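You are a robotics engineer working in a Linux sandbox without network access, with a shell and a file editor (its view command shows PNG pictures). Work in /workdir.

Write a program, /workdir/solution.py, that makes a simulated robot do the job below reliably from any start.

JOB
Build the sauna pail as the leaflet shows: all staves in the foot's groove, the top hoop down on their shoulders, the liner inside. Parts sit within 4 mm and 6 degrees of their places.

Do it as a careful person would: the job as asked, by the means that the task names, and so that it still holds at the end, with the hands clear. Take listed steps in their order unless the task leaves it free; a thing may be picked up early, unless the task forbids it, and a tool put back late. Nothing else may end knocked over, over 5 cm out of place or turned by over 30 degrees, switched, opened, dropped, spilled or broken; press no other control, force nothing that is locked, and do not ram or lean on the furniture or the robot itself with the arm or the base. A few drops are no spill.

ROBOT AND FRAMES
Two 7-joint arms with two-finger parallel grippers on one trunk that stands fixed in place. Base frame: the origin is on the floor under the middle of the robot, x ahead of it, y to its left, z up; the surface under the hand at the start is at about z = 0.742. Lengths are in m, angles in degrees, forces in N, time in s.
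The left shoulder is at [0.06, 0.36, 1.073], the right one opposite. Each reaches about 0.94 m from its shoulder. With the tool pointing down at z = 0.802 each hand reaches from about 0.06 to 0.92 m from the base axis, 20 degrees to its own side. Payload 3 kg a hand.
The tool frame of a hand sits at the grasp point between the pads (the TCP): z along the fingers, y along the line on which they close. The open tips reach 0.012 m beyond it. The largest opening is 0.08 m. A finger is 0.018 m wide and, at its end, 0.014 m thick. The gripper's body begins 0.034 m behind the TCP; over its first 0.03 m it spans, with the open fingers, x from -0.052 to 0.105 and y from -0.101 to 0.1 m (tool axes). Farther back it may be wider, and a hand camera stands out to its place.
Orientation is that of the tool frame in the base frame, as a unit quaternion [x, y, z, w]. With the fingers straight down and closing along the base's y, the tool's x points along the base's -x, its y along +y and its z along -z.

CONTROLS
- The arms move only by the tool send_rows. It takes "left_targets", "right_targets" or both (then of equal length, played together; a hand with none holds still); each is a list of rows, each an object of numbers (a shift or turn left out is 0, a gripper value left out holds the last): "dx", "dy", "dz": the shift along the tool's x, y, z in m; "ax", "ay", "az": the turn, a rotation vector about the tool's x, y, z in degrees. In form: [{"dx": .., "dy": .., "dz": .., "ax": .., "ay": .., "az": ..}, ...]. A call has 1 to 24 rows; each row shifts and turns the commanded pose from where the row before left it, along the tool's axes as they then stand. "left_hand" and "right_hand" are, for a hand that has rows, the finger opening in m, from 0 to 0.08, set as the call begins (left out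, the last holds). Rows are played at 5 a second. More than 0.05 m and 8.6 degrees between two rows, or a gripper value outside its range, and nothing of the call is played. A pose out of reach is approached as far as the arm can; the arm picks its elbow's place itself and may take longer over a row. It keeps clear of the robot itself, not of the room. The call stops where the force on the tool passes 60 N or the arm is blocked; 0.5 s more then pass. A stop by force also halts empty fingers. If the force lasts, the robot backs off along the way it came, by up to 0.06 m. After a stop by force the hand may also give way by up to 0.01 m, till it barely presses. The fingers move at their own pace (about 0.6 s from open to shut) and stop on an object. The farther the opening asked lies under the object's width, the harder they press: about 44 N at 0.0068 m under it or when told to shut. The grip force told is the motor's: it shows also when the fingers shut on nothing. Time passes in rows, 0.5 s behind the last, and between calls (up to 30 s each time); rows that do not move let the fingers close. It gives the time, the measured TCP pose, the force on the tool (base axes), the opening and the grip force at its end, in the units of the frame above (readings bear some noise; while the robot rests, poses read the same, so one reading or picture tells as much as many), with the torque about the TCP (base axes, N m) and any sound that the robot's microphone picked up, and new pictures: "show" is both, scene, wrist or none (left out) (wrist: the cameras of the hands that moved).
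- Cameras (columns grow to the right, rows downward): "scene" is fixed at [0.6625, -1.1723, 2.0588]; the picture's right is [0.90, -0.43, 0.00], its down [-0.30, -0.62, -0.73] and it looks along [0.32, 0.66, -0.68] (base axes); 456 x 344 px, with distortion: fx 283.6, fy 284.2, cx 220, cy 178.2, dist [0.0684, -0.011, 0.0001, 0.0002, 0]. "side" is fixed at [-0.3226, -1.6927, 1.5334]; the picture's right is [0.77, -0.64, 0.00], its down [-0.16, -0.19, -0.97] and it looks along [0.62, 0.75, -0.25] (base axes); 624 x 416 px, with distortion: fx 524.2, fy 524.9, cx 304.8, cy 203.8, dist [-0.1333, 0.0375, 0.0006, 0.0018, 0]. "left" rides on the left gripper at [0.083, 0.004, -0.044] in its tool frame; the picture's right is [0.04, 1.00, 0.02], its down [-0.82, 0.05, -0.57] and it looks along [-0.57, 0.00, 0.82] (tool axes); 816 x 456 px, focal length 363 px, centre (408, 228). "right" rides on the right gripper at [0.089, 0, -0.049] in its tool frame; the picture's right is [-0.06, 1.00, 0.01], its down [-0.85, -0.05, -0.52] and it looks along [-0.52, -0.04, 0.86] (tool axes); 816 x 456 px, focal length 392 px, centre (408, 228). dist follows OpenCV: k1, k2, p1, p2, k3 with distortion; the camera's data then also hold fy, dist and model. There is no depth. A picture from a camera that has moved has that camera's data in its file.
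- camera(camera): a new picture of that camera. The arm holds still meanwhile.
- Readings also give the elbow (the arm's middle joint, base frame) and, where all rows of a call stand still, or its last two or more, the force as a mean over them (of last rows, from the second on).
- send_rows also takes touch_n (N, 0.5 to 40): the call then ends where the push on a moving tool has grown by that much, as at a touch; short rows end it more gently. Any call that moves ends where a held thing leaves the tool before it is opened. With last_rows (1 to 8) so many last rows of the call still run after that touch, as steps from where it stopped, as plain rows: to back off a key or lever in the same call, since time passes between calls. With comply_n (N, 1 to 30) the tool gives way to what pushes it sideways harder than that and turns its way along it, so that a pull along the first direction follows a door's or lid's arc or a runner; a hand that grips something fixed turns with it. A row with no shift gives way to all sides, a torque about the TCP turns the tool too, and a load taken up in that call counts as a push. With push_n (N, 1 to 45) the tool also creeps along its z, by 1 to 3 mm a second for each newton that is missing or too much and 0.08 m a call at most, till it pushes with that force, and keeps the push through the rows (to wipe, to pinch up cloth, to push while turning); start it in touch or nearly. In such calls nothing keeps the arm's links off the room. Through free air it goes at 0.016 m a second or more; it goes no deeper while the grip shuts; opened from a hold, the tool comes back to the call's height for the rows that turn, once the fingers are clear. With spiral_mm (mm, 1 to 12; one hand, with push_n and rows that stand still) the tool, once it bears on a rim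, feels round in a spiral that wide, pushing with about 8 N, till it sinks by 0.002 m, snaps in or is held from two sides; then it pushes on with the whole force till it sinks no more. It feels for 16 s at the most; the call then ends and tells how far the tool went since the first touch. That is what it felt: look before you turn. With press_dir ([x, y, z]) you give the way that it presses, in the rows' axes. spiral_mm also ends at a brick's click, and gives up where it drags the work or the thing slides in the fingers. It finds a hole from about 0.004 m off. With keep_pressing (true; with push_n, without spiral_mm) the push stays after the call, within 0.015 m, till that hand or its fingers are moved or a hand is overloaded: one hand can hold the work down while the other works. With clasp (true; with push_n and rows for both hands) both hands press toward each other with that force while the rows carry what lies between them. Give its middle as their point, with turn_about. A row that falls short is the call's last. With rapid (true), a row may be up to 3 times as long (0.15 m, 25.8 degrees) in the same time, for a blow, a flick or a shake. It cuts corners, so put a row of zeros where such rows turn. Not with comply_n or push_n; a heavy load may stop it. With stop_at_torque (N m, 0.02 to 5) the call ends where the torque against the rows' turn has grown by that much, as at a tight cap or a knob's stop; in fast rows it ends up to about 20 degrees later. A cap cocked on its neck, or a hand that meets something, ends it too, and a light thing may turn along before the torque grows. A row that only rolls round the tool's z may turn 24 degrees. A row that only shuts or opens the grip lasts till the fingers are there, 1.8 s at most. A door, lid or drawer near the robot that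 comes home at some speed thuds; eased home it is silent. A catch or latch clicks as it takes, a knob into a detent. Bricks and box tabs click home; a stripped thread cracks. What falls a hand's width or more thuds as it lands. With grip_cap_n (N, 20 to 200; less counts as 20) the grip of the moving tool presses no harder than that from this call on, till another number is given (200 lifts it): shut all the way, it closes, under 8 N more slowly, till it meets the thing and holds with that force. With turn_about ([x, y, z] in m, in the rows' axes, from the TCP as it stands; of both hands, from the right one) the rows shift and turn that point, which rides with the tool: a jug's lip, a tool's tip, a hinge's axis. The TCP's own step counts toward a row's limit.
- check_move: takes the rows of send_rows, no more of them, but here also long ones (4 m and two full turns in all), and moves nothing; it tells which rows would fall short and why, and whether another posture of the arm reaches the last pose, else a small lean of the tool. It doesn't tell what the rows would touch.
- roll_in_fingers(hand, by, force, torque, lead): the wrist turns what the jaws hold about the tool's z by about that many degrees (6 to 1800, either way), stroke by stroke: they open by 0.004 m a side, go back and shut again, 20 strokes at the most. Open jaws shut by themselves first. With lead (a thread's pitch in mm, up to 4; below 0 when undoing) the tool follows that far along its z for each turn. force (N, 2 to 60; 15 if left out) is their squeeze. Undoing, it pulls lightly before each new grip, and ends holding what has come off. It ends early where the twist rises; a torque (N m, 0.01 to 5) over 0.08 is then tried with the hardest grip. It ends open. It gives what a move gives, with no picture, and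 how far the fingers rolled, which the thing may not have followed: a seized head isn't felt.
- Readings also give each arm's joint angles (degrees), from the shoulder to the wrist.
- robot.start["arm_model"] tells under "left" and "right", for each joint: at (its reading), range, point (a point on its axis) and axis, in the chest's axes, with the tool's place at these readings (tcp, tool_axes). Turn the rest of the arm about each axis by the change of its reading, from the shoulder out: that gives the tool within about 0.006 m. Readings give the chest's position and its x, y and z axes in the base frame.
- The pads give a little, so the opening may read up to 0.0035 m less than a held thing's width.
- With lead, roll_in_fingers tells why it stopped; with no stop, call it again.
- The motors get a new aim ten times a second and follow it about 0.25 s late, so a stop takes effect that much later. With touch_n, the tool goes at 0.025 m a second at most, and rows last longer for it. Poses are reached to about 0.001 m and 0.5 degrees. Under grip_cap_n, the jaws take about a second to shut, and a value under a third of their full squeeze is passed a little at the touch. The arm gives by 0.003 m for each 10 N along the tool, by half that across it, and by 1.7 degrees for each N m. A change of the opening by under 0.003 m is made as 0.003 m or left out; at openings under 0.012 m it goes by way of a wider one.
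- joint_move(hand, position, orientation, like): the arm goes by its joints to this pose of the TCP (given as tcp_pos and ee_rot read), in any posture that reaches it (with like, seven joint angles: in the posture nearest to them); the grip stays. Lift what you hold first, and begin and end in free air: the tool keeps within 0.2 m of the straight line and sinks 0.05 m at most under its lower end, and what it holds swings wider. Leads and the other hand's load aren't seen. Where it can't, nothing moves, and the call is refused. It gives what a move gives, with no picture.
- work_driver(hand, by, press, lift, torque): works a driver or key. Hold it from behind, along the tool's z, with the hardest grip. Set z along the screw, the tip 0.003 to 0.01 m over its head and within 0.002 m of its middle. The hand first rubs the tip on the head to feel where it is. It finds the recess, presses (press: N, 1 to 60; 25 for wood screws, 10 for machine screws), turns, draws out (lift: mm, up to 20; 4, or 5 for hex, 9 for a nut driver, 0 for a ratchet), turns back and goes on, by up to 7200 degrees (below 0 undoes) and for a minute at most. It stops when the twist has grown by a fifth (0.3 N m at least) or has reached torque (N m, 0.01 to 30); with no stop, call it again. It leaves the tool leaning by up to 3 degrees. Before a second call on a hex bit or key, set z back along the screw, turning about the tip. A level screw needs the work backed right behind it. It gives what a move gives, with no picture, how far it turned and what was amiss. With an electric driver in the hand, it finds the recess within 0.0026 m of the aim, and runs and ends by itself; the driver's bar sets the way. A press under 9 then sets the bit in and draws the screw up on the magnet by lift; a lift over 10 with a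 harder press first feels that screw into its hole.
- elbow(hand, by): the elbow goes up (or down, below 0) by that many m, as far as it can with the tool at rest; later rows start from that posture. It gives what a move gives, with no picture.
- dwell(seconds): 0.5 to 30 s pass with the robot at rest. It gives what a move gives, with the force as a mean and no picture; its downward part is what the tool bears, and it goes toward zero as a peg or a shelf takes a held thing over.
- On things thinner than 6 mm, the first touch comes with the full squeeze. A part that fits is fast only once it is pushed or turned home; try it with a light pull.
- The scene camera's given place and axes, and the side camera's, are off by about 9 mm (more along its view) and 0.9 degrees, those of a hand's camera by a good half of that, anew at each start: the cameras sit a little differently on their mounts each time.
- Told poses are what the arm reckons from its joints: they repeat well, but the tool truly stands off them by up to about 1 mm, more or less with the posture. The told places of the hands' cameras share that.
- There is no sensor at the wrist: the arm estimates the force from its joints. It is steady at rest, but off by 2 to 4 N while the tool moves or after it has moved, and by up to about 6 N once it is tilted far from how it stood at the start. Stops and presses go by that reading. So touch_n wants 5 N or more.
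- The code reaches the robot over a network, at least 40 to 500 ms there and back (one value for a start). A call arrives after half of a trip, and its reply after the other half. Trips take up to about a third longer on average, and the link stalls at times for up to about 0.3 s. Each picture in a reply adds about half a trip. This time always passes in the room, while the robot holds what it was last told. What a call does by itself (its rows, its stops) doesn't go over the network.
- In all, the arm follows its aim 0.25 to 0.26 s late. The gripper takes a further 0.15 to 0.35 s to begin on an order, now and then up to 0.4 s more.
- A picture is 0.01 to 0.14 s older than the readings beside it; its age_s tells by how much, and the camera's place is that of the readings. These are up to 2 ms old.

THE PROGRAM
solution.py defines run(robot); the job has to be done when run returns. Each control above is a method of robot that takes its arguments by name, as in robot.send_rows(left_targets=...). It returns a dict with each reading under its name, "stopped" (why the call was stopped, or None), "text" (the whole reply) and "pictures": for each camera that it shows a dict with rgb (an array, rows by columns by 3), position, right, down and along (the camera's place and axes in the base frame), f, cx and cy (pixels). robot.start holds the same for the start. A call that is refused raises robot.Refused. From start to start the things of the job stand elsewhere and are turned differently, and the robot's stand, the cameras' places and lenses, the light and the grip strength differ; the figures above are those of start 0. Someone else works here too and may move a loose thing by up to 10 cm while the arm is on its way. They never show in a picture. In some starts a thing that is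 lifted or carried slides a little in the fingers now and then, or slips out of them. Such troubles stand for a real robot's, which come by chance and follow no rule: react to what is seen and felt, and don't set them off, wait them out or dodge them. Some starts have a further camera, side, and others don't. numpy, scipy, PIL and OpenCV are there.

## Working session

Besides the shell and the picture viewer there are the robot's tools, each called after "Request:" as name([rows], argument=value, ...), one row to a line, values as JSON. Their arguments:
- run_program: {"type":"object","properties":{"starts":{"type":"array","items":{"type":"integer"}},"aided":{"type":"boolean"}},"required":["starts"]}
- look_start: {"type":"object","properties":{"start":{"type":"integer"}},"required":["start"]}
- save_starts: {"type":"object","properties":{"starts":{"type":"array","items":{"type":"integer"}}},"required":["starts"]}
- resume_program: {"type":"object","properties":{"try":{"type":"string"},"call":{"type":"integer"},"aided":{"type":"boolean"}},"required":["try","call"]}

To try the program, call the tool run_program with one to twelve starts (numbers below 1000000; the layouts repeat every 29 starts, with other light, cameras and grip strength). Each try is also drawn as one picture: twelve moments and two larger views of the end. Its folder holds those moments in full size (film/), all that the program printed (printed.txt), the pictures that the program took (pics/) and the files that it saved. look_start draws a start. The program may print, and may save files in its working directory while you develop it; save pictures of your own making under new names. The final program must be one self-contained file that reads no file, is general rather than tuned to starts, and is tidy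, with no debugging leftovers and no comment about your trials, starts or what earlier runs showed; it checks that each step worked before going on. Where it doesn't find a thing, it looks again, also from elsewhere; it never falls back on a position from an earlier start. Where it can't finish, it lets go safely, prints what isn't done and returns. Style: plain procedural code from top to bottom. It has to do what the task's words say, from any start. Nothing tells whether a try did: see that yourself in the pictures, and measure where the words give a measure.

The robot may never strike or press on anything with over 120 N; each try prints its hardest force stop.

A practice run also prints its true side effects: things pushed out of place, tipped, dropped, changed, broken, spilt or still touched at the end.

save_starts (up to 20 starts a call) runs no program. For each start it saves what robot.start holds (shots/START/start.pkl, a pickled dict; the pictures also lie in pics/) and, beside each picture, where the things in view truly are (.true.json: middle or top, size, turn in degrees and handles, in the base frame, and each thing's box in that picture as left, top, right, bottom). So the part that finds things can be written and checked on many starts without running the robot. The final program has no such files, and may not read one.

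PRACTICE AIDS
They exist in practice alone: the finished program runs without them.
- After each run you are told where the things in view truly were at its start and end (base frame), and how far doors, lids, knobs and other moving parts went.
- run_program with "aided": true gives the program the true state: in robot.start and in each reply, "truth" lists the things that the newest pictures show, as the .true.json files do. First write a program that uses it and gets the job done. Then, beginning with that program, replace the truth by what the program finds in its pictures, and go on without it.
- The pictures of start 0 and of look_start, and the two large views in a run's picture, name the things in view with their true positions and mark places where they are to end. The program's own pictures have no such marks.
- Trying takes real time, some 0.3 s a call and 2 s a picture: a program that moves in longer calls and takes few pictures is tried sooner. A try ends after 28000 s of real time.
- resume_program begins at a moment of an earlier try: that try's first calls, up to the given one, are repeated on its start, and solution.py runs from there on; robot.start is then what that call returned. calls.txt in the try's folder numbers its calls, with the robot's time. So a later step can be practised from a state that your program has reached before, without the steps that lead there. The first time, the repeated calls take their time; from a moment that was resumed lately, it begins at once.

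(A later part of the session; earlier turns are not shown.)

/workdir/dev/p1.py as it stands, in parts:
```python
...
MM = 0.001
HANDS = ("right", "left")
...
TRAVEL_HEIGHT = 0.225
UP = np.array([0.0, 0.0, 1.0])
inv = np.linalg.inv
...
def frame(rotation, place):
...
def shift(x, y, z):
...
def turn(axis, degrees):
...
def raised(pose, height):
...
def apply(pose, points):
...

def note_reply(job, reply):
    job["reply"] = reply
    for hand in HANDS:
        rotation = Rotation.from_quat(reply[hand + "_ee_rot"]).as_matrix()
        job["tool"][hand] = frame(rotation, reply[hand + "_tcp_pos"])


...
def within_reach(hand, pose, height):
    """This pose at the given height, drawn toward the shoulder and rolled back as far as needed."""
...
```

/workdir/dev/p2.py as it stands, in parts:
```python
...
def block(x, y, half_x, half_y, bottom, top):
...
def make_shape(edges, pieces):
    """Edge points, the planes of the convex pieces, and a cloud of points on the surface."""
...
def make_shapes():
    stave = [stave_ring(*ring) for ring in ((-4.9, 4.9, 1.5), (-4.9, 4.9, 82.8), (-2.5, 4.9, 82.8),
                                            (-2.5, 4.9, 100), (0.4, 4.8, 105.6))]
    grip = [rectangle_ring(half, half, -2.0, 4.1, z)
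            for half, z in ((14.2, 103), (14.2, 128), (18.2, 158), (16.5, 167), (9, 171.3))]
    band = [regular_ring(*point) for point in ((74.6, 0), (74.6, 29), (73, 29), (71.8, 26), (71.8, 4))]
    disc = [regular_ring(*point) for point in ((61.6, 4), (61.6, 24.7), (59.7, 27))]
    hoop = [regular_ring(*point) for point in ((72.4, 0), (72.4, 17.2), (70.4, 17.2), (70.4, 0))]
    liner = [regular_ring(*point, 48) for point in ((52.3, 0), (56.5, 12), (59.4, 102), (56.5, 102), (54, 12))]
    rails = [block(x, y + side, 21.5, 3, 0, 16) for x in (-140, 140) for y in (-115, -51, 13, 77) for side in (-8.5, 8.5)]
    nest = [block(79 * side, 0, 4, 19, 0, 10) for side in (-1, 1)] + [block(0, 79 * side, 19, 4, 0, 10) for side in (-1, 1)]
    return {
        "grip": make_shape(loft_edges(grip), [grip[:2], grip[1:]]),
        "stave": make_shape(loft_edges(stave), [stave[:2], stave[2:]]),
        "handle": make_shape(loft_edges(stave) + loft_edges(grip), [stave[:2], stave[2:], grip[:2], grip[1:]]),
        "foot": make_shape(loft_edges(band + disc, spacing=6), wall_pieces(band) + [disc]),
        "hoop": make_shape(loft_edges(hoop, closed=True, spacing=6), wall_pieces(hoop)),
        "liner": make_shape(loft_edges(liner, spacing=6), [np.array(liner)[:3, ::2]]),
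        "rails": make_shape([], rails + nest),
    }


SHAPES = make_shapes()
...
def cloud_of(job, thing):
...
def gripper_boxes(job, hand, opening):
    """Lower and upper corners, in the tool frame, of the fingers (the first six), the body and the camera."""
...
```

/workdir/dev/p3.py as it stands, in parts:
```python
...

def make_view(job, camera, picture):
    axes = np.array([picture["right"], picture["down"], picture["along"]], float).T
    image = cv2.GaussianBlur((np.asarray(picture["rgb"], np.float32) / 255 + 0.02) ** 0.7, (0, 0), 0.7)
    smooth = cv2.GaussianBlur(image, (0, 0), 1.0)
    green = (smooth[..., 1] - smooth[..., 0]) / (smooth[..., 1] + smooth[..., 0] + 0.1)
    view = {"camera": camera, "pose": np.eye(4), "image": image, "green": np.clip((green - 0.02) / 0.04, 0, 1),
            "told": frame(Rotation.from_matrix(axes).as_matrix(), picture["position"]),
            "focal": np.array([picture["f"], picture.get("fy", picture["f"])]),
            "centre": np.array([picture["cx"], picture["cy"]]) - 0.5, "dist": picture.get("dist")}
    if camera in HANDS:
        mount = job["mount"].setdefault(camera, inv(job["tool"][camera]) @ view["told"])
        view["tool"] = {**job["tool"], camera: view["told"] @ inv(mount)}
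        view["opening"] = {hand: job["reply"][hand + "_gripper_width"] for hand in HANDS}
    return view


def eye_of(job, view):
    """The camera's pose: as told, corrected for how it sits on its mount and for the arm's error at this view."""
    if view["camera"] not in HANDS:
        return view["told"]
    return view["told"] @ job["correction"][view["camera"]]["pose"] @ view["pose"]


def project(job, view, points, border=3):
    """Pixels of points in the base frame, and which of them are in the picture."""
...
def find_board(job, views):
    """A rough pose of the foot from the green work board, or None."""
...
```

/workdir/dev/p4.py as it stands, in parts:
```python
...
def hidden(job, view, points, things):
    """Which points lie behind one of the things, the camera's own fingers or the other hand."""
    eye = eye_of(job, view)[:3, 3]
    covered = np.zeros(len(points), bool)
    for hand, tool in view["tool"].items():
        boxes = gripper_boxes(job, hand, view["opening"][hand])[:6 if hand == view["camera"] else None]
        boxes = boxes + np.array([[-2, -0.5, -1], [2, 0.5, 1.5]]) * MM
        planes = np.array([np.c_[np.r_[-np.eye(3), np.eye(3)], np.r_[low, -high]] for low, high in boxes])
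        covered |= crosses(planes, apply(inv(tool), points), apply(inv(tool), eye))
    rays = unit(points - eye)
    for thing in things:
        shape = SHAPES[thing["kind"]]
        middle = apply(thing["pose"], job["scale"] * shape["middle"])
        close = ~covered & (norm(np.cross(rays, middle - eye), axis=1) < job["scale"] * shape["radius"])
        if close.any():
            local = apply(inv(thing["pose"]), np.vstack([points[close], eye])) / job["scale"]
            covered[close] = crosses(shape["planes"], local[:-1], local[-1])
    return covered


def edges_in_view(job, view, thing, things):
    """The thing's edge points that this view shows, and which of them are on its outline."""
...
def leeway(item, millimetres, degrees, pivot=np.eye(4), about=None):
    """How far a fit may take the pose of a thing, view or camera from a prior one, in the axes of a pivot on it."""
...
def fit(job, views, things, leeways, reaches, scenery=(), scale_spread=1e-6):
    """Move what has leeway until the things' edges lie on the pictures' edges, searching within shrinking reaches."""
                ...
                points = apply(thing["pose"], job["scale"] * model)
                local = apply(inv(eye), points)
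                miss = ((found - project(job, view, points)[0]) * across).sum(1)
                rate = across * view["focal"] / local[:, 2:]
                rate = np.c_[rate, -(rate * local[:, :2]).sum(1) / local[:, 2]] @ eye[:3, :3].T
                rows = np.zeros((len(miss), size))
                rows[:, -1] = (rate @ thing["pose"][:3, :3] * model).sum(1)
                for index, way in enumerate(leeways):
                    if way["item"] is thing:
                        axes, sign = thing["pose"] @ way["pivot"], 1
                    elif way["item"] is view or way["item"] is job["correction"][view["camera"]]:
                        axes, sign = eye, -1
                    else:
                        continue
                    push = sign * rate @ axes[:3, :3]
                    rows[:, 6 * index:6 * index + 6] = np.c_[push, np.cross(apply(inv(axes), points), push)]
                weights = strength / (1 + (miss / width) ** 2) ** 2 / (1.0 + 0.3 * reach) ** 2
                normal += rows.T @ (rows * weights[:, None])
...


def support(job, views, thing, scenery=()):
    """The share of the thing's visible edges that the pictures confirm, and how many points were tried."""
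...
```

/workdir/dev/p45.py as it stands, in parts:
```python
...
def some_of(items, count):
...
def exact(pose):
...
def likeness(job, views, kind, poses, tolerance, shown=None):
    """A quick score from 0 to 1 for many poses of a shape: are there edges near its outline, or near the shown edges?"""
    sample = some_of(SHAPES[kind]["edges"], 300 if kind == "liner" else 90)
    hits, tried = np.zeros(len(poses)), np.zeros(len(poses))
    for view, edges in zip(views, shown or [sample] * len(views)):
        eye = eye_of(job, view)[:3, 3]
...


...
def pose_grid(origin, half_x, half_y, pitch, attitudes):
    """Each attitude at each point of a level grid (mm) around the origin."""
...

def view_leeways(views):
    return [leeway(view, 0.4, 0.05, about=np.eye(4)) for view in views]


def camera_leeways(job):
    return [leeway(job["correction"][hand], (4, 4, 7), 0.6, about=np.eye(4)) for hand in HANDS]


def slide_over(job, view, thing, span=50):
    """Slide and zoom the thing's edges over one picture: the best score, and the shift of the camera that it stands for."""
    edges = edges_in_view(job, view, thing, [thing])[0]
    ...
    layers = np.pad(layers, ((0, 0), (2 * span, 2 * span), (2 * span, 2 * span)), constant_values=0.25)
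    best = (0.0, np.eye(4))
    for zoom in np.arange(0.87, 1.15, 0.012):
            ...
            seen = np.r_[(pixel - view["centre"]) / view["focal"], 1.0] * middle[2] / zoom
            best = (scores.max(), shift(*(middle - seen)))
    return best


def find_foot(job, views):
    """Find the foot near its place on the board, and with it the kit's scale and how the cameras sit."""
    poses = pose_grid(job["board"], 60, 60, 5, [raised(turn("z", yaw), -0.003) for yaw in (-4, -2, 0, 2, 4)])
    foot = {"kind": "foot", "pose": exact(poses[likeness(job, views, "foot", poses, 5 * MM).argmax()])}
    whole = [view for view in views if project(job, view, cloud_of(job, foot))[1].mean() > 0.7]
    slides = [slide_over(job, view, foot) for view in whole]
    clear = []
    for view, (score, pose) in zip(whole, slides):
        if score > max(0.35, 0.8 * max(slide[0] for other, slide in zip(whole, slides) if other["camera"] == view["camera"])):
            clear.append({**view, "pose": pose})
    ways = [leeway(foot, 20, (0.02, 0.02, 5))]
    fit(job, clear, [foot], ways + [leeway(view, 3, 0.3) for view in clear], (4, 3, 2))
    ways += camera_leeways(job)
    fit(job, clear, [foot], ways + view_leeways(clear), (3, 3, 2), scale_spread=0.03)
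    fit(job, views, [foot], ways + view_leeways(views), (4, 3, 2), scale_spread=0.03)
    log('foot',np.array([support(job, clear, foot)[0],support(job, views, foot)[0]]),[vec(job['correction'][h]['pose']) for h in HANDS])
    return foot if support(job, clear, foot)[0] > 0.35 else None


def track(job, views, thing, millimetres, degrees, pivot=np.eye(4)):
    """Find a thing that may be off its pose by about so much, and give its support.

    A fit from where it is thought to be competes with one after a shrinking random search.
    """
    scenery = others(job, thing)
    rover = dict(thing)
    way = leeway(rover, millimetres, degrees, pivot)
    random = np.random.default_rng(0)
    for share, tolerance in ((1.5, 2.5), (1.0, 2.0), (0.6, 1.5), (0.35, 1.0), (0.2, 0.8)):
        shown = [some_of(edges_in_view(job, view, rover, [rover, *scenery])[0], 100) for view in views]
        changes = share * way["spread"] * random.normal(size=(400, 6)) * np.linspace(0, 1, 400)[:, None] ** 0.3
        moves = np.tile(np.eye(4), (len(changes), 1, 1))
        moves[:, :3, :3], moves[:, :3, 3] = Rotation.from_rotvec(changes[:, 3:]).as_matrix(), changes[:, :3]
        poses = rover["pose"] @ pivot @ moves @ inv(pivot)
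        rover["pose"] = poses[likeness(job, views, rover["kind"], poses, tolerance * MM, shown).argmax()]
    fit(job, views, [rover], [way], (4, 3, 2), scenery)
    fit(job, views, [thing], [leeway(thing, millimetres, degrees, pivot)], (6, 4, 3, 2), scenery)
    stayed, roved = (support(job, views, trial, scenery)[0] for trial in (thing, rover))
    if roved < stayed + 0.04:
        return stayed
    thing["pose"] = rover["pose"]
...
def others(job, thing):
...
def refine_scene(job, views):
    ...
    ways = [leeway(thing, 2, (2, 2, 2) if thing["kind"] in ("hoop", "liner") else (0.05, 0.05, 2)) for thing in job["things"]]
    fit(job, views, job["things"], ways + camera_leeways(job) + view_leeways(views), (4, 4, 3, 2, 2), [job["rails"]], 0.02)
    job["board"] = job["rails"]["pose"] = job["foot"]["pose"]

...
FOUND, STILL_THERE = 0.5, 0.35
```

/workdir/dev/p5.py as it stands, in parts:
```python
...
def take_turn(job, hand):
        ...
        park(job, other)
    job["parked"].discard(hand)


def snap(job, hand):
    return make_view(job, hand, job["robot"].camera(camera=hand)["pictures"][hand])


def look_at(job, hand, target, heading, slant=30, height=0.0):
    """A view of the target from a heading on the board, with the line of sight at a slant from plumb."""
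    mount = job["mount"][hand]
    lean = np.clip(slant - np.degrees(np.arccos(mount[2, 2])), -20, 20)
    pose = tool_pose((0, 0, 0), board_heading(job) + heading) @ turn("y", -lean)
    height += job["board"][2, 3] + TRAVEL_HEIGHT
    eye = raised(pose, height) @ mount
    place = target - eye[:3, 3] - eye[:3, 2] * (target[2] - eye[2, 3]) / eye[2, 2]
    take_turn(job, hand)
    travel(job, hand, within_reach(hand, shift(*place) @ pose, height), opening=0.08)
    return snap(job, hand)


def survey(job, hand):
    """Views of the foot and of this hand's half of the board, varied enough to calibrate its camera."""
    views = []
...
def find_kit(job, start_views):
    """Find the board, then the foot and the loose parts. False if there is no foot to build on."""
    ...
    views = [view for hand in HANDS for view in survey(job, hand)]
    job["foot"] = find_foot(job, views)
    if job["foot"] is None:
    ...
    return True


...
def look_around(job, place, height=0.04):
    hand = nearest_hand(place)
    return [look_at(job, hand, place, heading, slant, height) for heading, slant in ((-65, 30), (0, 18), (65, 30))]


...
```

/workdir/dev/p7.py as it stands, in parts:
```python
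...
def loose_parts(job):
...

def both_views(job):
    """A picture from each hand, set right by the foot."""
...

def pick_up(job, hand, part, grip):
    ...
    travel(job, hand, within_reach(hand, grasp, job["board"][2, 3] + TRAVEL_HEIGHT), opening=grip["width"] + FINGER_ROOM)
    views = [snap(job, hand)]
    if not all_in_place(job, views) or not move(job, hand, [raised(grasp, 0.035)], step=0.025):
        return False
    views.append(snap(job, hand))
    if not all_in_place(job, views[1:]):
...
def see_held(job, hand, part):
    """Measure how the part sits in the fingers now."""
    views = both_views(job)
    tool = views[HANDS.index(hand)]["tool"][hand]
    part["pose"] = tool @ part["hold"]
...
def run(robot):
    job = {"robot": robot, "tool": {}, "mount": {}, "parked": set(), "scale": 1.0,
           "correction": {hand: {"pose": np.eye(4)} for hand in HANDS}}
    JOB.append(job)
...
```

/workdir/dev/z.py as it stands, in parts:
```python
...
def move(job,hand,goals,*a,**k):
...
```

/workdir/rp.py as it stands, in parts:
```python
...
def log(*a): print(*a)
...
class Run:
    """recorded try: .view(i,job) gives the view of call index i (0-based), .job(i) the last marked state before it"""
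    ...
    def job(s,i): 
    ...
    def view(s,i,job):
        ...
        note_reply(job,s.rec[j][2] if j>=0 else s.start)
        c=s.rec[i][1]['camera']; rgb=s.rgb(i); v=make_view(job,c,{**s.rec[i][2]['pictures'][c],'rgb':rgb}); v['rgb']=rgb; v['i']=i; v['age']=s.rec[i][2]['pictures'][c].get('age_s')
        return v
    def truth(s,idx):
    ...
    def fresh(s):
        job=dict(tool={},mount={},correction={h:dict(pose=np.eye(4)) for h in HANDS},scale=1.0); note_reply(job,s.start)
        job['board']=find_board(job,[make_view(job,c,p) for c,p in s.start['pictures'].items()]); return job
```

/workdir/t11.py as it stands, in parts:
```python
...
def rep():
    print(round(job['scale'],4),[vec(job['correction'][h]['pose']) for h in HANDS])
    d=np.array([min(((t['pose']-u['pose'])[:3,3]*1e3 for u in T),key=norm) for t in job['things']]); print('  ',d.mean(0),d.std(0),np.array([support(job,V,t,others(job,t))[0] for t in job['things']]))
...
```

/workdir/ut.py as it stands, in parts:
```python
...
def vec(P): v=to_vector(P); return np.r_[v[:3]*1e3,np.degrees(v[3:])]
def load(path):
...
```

```bash
cd /workdir && python3 - <<'E'
def sub(f,*pairs):
    s=open(f).read()
    for a,b in zip(pairs[::2],pairs[1::2]):
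        assert a in s,(f,a)
        s=s.replace(a,b)
    open(f,'w').write(s)
def fn(f,name,new):
    import re
    s=open(f).read(); m=re.search(r'^def %s\(.*?(?=^\S)'%name,s.replace('\ndef %s('%name,'\ndef %s('%name)+'#',re.S|re.M)
    a=s.index('def %s('%name); m=re.compile(r'\n\n+(?=\S)|\n*\Z').search(s,a)
    open(f,'w').write(s[:a]+new.strip('\n')+s[m.start():] if new else s[:a]+s[m.end():])
import inspect
open('ed.py','w').write('''import re
def sub(f,*pairs):
    f='/workdir/dev/'+f+'.py'; s=open(f).read()
    for a,b in zip(pairs[::2],pairs[1::2]):
        assert a in s,(f,a)
        s=s.replace(a,b)
    open(f,'w').write(s)
def fn(f,name,new):
    f='/workdir/dev/'+f+'.py'; s=open(f).read()
    a=s.index('def %s('%name); m=re.compile(r'\\n\\n+(?=\\S)|\\n*\\Z').search(s,a)
    open(f,'w').write(s[:a]+new.strip('\\n')+s[m.start():] if new else s[:a]+s[m.end():])
''')
E
python3 - <<'E'
from ed import *
sub('p1','job["tool"][hand] = frame(rotation, reply[hand + "_tcp_pos"])','job["tool"][hand] = job["error"][hand] @ frame(rotation, reply[hand + "_tcp_pos"])',
 '''def note_reply(job, reply):
''','''def note_reply(job, reply):
    """Keep the readings; each tool's pose is corrected by the arm's error as its camera last measured it."""
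''')
sub('p2','mount = job["mount"][hand]\n','mount = job["mount"][hand]["pose"]\n',
 '''        "grip": make''','''        "pads": make_shape([[(9 * MM, side * y * MM, z * MM), along, (1, 0, 0), (0, 0, 1)] for side in (-1, 1) for y, z, along in pad],
                           [block(0, 45 * side, 8, 3, 0, 8) for side in (-1, 1)]),
        "grip": make''','''    nest = ''','''    pad = [(y, 9.9, (0, 1, 0)) for y in np.arange(43, 49, 0.5)] + [(49.1, z, UP) for z in np.arange(-2, 9, 0.8)]
    nest = ''')
fn('p3','make_view','''
def make_view(job, camera, picture):
    """A picture with its lens data. For a hand's camera, the view's pose is that of the tool."""
    axes = np.array([picture["right"], picture["down"], picture["along"]], float).T
    told = frame(Rotation.from_matrix(axes).as_matrix(), picture["position"])
    image = cv2.GaussianBlur((np.asarray(picture["rgb"], np.float32) / 255 + 0.02) ** 0.7, (0, 0), 0.7)
    smooth = cv2.GaussianBlur(image, (0, 0), 1.0)
    green = (smooth[..., 1] - smooth[..., 0]) / (smooth[..., 1] + smooth[..., 0] + 0.1)
    view = {"camera": camera, "pose": told, "image": image, "green": np.clip((green - 0.02) / 0.04, 0, 1),
            "focal": np.array([picture["f"], picture.get("fy", picture["f"])]),
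            "centre": np.array([picture["cx"], picture["cy"]]) - 0.5, "dist": picture.get("dist")}
    if camera in HANDS:
        first = inv(job["tool"][camera]) @ told
        mount = job["mount"].setdefault(camera, {"told": first, "pose": first})
        view["told"] = told @ inv(mount["told"])
        view["pose"] = job["error"][camera] @ view["told"]
        view["tools"] = dict(job["tool"])
        view["openings"] = {hand: job["reply"][hand + "_gripper_width"] for hand in HANDS}
    return view
''')
fn('p3','eye_of','''
def eye_of(job, view):
    return view["pose"] @ job["mount"][view["camera"]]["pose"] if view["camera"] in HANDS else view["pose"]
''')
sub('p4','''    for hand, tool in view["tool"].items():
        boxes = gripper_boxes(job, hand, view["opening"][hand])''','''    for hand, opening in view["openings"].items():
        tool = view["pose"] if hand == view["camera"] else view["tools"][hand]
        boxes = gripper_boxes(job, hand, opening)''',
'''                    if way["item"] is thing:
                        axes, sign = thing["pose"] @ way["pivot"], 1
                    elif way["item"] is view or way["item"] is job["correction"][view["camera"]]:
                        axes, sign = eye, -1
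                    else:
                        continue
                    push = sign * rate @ axes[:3, :3]
                    rows[:, 6 * index:6 * index + 6] = np.c_[push, np.cross(apply(inv(axes), points), push)]
''','''                    for item, pose, sign in ((thing, thing["pose"], 1), (view, view["pose"], -1), (job["mount"][view["camera"]], eye, -1)):
                        if way["item"] is item:
                            axes = pose @ way["pivot"]
                            push = sign * rate @ axes[:3, :3]
                            rows[:, 6 * index:6 * index + 6] = np.c_[push, np.cross(apply(inv(axes), points), push)]
''')
fn('p45','view_leeways','''
def view_leeways(views):
    return [leeway(view, 0.8, 0.12, about=view["told"]) for view in views]
''')
fn('p45','camera_leeways','')
fn('p45','find_foot','''
def find_foot(job, views):
    """Find the foot near its place on the board, and with it the kit's scale and how the cameras sit."""
    poses = pose_grid(job["board"], 60, 60, 5, [raised(turn("z", yaw), -0.003) for yaw in (-4, -2, 0, 2, 4)])
    foot = {"kind": "foot", "pose": exact(poses[likeness(job, views, "foot", poses, 5 * MM).argmax()])}
    clear = []
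    for hand in HANDS:
        whole = [view for view in views if view["camera"] == hand and project(job, view, cloud_of(job, foot))[1].mean() > 0.7]
        slides = [slide_over(job, view, foot) for view in whole]
        enough = max([0.35] + [0.8 * score for score, _ in slides])
        clear += [{**view, "pose": pose} for view, (score, pose) in zip(whole, slides) if score > enough]
    ways = [leeway(foot, 20, (0.02, 0.02, 5))]
    fit(job, clear, [foot], ways + [leeway(view, 3, 0.3) for view in clear], (4, 3, 2))
    ways += [leeway(mount, (4, 4, 7), 0.6, about=mount["told"]) for mount in job["mount"].values()]
    fit(job, clear, [foot], ways + view_leeways(clear), (3, 3, 2), scale_spread=0.03)
    log('foot',np.array([support(job, clear, foot)[0],support(job, views, foot)[0]]),[vec(inv(m['told'])@m['pose']) for m in job['mount'].values()])
    for hand in HANDS:
        align_with_pads(job, [view for view in views if view["camera"] == hand], [view for view in clear if view["camera"] == hand])
    ways = ways[:1] + mount_leeways(job)
    fit(job, clear, [foot], ways + view_leeways(clear), (3, 2), scale_spread=0.03)
    fit(job, views, [foot], ways + view_leeways(views), (4, 3, 2), scale_spread=0.03)
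    log('foot',np.array([support(job, clear, foot)[0],support(job, views, foot)[0]]),[vec(inv(m['told'])@m['pose']) for m in job['mount'].values()])
    return foot if support(job, views, foot)[0] > STILL_THERE else None


def align_with_pads(job, views, fitted):
    """Shift a camera on its mount until it sees the open pads where they are, leaving the fitted views' eyes in place.

    In the mean of several pictures only the fingers stay sharp.
    """
    mean = {**views[0], "image": np.mean([view["image"] for view in views], 0), "openings": {}}
    mount, pads = job["mount"][mean["camera"]], {"kind": "pads", "pose": mean["pose"]}
    before = mount["pose"]
    fit({**job, "scale": 1.0}, [mean], [pads], [leeway(mount, 2, 0.01)], (14, 8, 4, 2))
    log('pads',vec(mount['pose']@inv(before))[:3],support({**job, "scale": 1.0}, [mean], pads))
    if support({**job, "scale": 1.0}, [mean], pads)[0] < FOUND:
        mount["pose"] = before
    for view in fitted:
        view["pose"] = view["pose"] @ before @ inv(mount["pose"])


def mount_leeways(job):
    """The cameras may still turn about the fingertips."""
    return [leeway(mount, 0.2, 0.5, inv(mount["pose"]) @ shift(0.009, 0, 0.01)) for mount in job["mount"].values()]
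''')
sub('p45','''            best = (scores.max(), shift(*(middle - seen)))''','''            best = (scores.max(), shift(*eye_of(job, view)[:3, :3] @ (middle - seen)) @ view["pose"])''',
 'best = (0.0, np.eye(4))','best = (0.0, view["pose"])','and the shift of the camera that it stands for',"and the view's pose that it stands for",
 'ways + camera_leeways(job) +','ways + mount_leeways(job) +','''    sample = some_of(SHAPES[kind]["edges"], 300 if kind == "liner" else 90)
''','','shown or [sample] * len(views)','shown or [some_of(SHAPES[kind]["edges"], 300 if kind == "liner" else 90)] * len(views)')
fn('p45','track','''
def best_nearby(job, views, shown, pose, spread, pivot, tolerance):
    """Of random poses around this one, the one in which the shown edges match the pictures best."""
    changes = spread * job["random"].normal(size=(400, 6)) * np.linspace(0, 1, 400)[:, None] ** 0.3
    moves = np.tile(np.eye(4), (len(changes), 1, 1))
    moves[:, :3, :3], moves[:, :3, 3] = Rotation.from_rotvec(changes[:, 3:]).as_matrix(), changes[:, :3]
    poses = pose @ pivot @ moves @ inv(pivot)
    return poses[np.argmax(likeness(job, views, None, poses, tolerance, shown) - 0.001 * ((changes / spread) ** 2).sum(1))]


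def track(job, views, thing, millimetres, degrees, pivot=np.eye(4)):
    """Find a thing that may be off its pose by about so much, and give its support.

    A fit from where it is thought to be competes with one after a shrinking random search.
    """
    scenery = others(job, thing)
    rover = dict(thing)
    way = leeway(rover, millimetres, degrees, pivot)
    for share, tolerance in SEARCH_ROUNDS:
        shown = [some_of(edges_in_view(job, view, rover, [rover, *scenery])[0], 100) for view in views]
        rover["pose"] = best_nearby(job, views, shown, rover["pose"], share * way["spread"], pivot, tolerance)
    fit(job, views, [rover], [way], (4, 3, 2), scenery)
    fit(job, views, [thing], [leeway(thing, millimetres, degrees, pivot)], (6, 4, 3, 2), scenery)
    stayed, roved = (support(job, views, trial, scenery)[0] for trial in (thing, rover))
    if roved < stayed + 0.04:
        return stayed
    thing["pose"] = rover["pose"]
    return roved


def register(job, view, things):
    """Bring a view roughly into line with the things, whose places are known."""
    edges = []
    for thing in things:
        turned = edges_in_view(job, view, thing, others(job, None))[0] @ thing["pose"][:3, :3].T
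        turned[:, 0] += thing["pose"][:3, 3] / job["scale"]
        edges.append(turned)
    shown, drift = [some_of(np.concatenate(edges), 250)], np.eye(4)
    for share, tolerance in SEARCH_ROUNDS:
        drift = best_nearby(job, [view], shown, drift, share * leeway(view, 1, 0.15)["spread"], view["pose"], 0.6 * tolerance)
    view["pose"] = inv(drift) @ view["pose"]
''')
sub('p45','KIT = ','SEARCH_ROUNDS = ((1.5, 2.5 * MM), (1.0, 2 * MM), (0.6, 1.5 * MM), (0.35, 1 * MM), (0.2, 0.8 * MM))\nKIT = ')
sub('p5','mount = job["mount"][hand]\n','mount = job["mount"][hand]["pose"]\n','''    return snap(job, hand)
''','''    settle(job)
    return snap(job, hand)
''','''def snap(''','''def settle(job):
    note_reply(job, job["robot"].dwell(seconds=0.5))


def snap(''','''    job["parked"].discard(hand)
''','''    job["parked"].discard(hand)
    raise_elbow(job, hand)


def raise_elbow(job, hand):
    """The elbow drifts sideways over many moves; bring it back over the arm while the hand is high and empty."""
    joints = np.array(job["reply"][hand + "_joint angles"])
    if abs(joints[2]) < 35:
        return
    move(job, hand, [within_reach(hand, job["aim"][hand], job["board"][2, 3] + TRAVEL_HEIGHT + 0.06)])
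    joints = np.array(job["reply"][hand + "_joint angles"])
    joints[0], joints[2] = joints[0] + joints[2] * np.cos(np.radians(joints[1])), 0.0
    try:
        note_reply(job, job["robot"].joint_move(hand=hand, position=list(job["reply"][hand + "_tcp_pos"]),
                                                orientation=list(job["reply"][hand + "_ee_rot"]), like=joints.tolist()))
    except job["robot"].Refused as refusal:
        log('REFUSED',refusal)
        return
    log('elbow',joints,job['reply'][hand+'_joint angles'],job['reply']['text'][-100:])
    settle(job)
    job["aim"][hand] = job["tool"][hand]
''','''    return [look_at(job, hand, place, heading, slant, height) for heading, slant in ((-65, 30), (0, 18), (65, 30))]
''','''    views = [look_at(job, hand, place, heading, slant, height) for heading, slant in ((-65, 30), (0, 18), (65, 30))]
    return line_up(job, views)


def line_up(job, views, without=None):
    """Fit the views to the known things but one, following the foot's play in its nest, and note each arm's error."""
    foot, loose = job["foot"], loose_parts(job)
    fitted = [thing for thing in job["things"] if not any(thing is other for other in [foot, without, *loose])]
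    copies = [dict(part) for part in fitted]
    things = [foot, *copies, *(part for part in loose if part is not without)]
    ways = [leeway(view, 1, 0.15) for view in views] + [leeway(part, 0.5, 0.7) for part in copies]
    ways.append(leeway(foot, (0.4, 0.4, 0.01), (0.01, 0.01, 0.3)))
    for view in views:
        register(job, view, things)
    fit(job, views, things, ways, (4, 3, 2), [job["rails"]] + [thing for thing in job["things"] if thing is without])
    for part in fitted:
        part["pose"] = foot["pose"] @ inv(ways[-1]["prior"]) @ part["pose"]
    for view in views:
        hand, error = view["camera"], view["pose"] @ inv(view["told"])
        for poses in (job["tool"], job["aim"]):
            poses[hand] = error @ inv(job["error"][hand]) @ poses[hand]
        job["error"][hand] = error
    log('views',*[np.r_[(v['pose']-v['told'])[:3,3]*1e3,vec(v['pose']@inv(v['told']))[3:],support(job,[v],job['foot'],others(job,job['foot']))] for v in views[:2]],vec(inv(job['board'])@foot['pose'])[[0,1,5]])
    return views


def observe(job, hands, without=None):
    settle(job)
    return line_up(job, [snap(job, hand) for hand in hands], without)
''')
fn('p7','both_views','')
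sub('p7','views = [snap(job, hand)]','views = observe(job, [hand])','views.append(snap(job, hand))','views += observe(job, [hand])','views = both_views(job)','views = observe(job, HANDS, part)','both_views(job)','observe(job, HANDS, part)','views[HANDS.index(hand)]["tool"][hand]','views[HANDS.index(hand)]["pose"]',
'''"correction": {hand: {"pose": np.eye(4)} for hand in HANDS}}''','''"error": {hand: np.eye(4) for hand in HANDS}, "random": np.random.default_rng(0)}''',
"[vec(job['correction'][h]['pose']) for h in HANDS])","[vec(inv(m['told'])@m['pose']) for m in job['mount'].values()])")
E
sed -i "s/correction={h:dict(pose=np.eye(4)) for h in HANDS}/error={h:np.eye(4) for h in HANDS},random=np.random.default_rng(0)/" ut.py rp.py t9.py
cat > t17.py <<'E'
from rp import *
verbose='-v' in sys.argv
ut.log=lambda *a: (verbose or a[0]!='cand') and print('   ',*a)
for s in sys.argv[1:]:
    if s=='-v': continue
    if '_' in s: R=Run(s); job=R.fresh(); V=[R.view(i,job) for i in R.cams[:12]]; T=R.truth(R.cams[:12]); k=0; B=job['board']
    else: job,V,T,k=load(f'runs/011_start{s}/views.pkl'); B=find_board(job,V[:-12]); V=V[-12:]
    ut.find_board=lambda *a:B; ut.survey=lambda job,h:[v for v in V if v['camera']==h]
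    t0=time.time(); find_kit(job,None)
    d=np.array([min(((t['pose']-u['pose'])[:3,3]*1e3 for u in T),key=norm) for t in job['things'] if t['kind']!='hoop'])
    print(s,round(k,3),round(job['scale'],3),len(job['things']),d.mean(0),d.std(0),np.array([support(job,V,t,others(job,t))[0] for t in job['things']]),round(time.time()-t0),flush=True)
E
(python3 t17.py 012_start3 0 2 7 > /tmp/a.txt 2>&1 & python3 t17.py 10 12 13 16 18 > /tmp/b.txt 2>&1; wait); cat /tmp/a.txt /tmp/b.txt | grep -v foot
```

```text
    pads [-0.72  0.71 -0.45] (0.7004754361857842, 51.0)
    pads [ 0.74 -0.2   0.46] (0.7380785507836469, 52.0)
012_start3 0 1.003 11 [ 0.47 -1.1  -0.63] [0.53 0.25 0.38] [0.73 0.81 0.78 0.8  0.76 0.82 0.78 0.81 0.74 0.72 0.68] 57
    pads [0.93 1.03 0.12] (0.812794400477656, 44.0)
    pads [ 1.24  0.64 -0.4 ] (0.8665795326923682, 52.0)
0 1.0 0.999 11 [-0.83  0.36  0.05] [0.41 0.37 0.26] [0.76 0.85 0.83 0.78 0.87 0.78 0.83 0.78 0.79 0.72 0.81] 54
    pads [-0.38  0.38  2.36] (0.844778943733736, 52.0)
    pads [-0.89  0.49  2.79] (0.8793622507899448, 52.0)
2 1.031 1.03 11 [0.09 0.24 0.41] [0.24 0.27 0.15] [0.86 0.91 0.91 0.9  0.86 0.89 0.89 0.9  0.89 0.87 0.9 ] 56
    pads [ 2.62 -0.11 -0.98] (0.8743545328151601, 46.0)
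    pads [ 1.61 -0.86 -1.85] (0.7736687863560693, 52.0)
7 0.959 0.954 11 [-0.09  0.97  0.4 ] [0.42 0.59 0.26] [0.87 0.9  0.9  0.93 0.91 0.91 0.88 0.89 0.87 0.84 0.87] 56
    pads [0.97 0.5  1.06] (0.6789683174025419, 39.0)
    pads [ 1.13  0.28 -0.32] (0.8431800054582748, 44.0)
10 1.008 1.008 11 [ 0.53 -0.02 -0.02] [0.25 0.46 0.16] [0.82 0.87 0.88 0.85 0.87 0.87 0.85 0.81 0.87 0.82 0.81] 60
    pads [ 0.79  0.23 -1.05] (0.7854763145198383, 50.0)
    pads [-0.32 -0.7  -1.01] (0.7673482493635311, 33.0)
12 0.97 0.968 11 [0.39 0.13 0.72] [0.47 0.58 0.16] [0.77 0.83 0.85 0.78 0.83 0.84 0.87 0.82 0.77 0.72 0.84] 54
    pads [-3.65  0.15  0.89] (0.7532482831553517, 52.0)
    pads [-0.03  1.5  -1.58] (0.8968443658903652, 52.0)
13 0.97 0.97 10 [ 0.7  -0.61 -1.46] [0.61 0.63 0.21] [0.76 0.8  0.86 0.85 0.81 0.84 0.84 0.78 0.82 0.77] 100
    pads [-0.56 -0.07  0.11] (0.8889306721755534, 52.0)
    pads [0.22 0.56 1.07] (0.8388548257334146, 52.0)
16 1.014 1.015 11 [ 0.35 -0.01 -0.05] [0.29 0.34 0.18] [0.81 0.87 0.85 0.87 0.81 0.87 0.86 0.84 0.85 0.81 0.78] 54
    pads [-0.8   0.27  0.25] (0.8736621007435078, 52.0)
    pads [-0.69  0.27 -0.37] (0.8821916258537243, 47.0)
18 1.015 1.014 9 [-0.44  0.11  0.12] [0.37 0.43 0.15] [0.81 0.83 0.84 0.89 0.89 0.86 0.84 0.84 0.76] 109
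```

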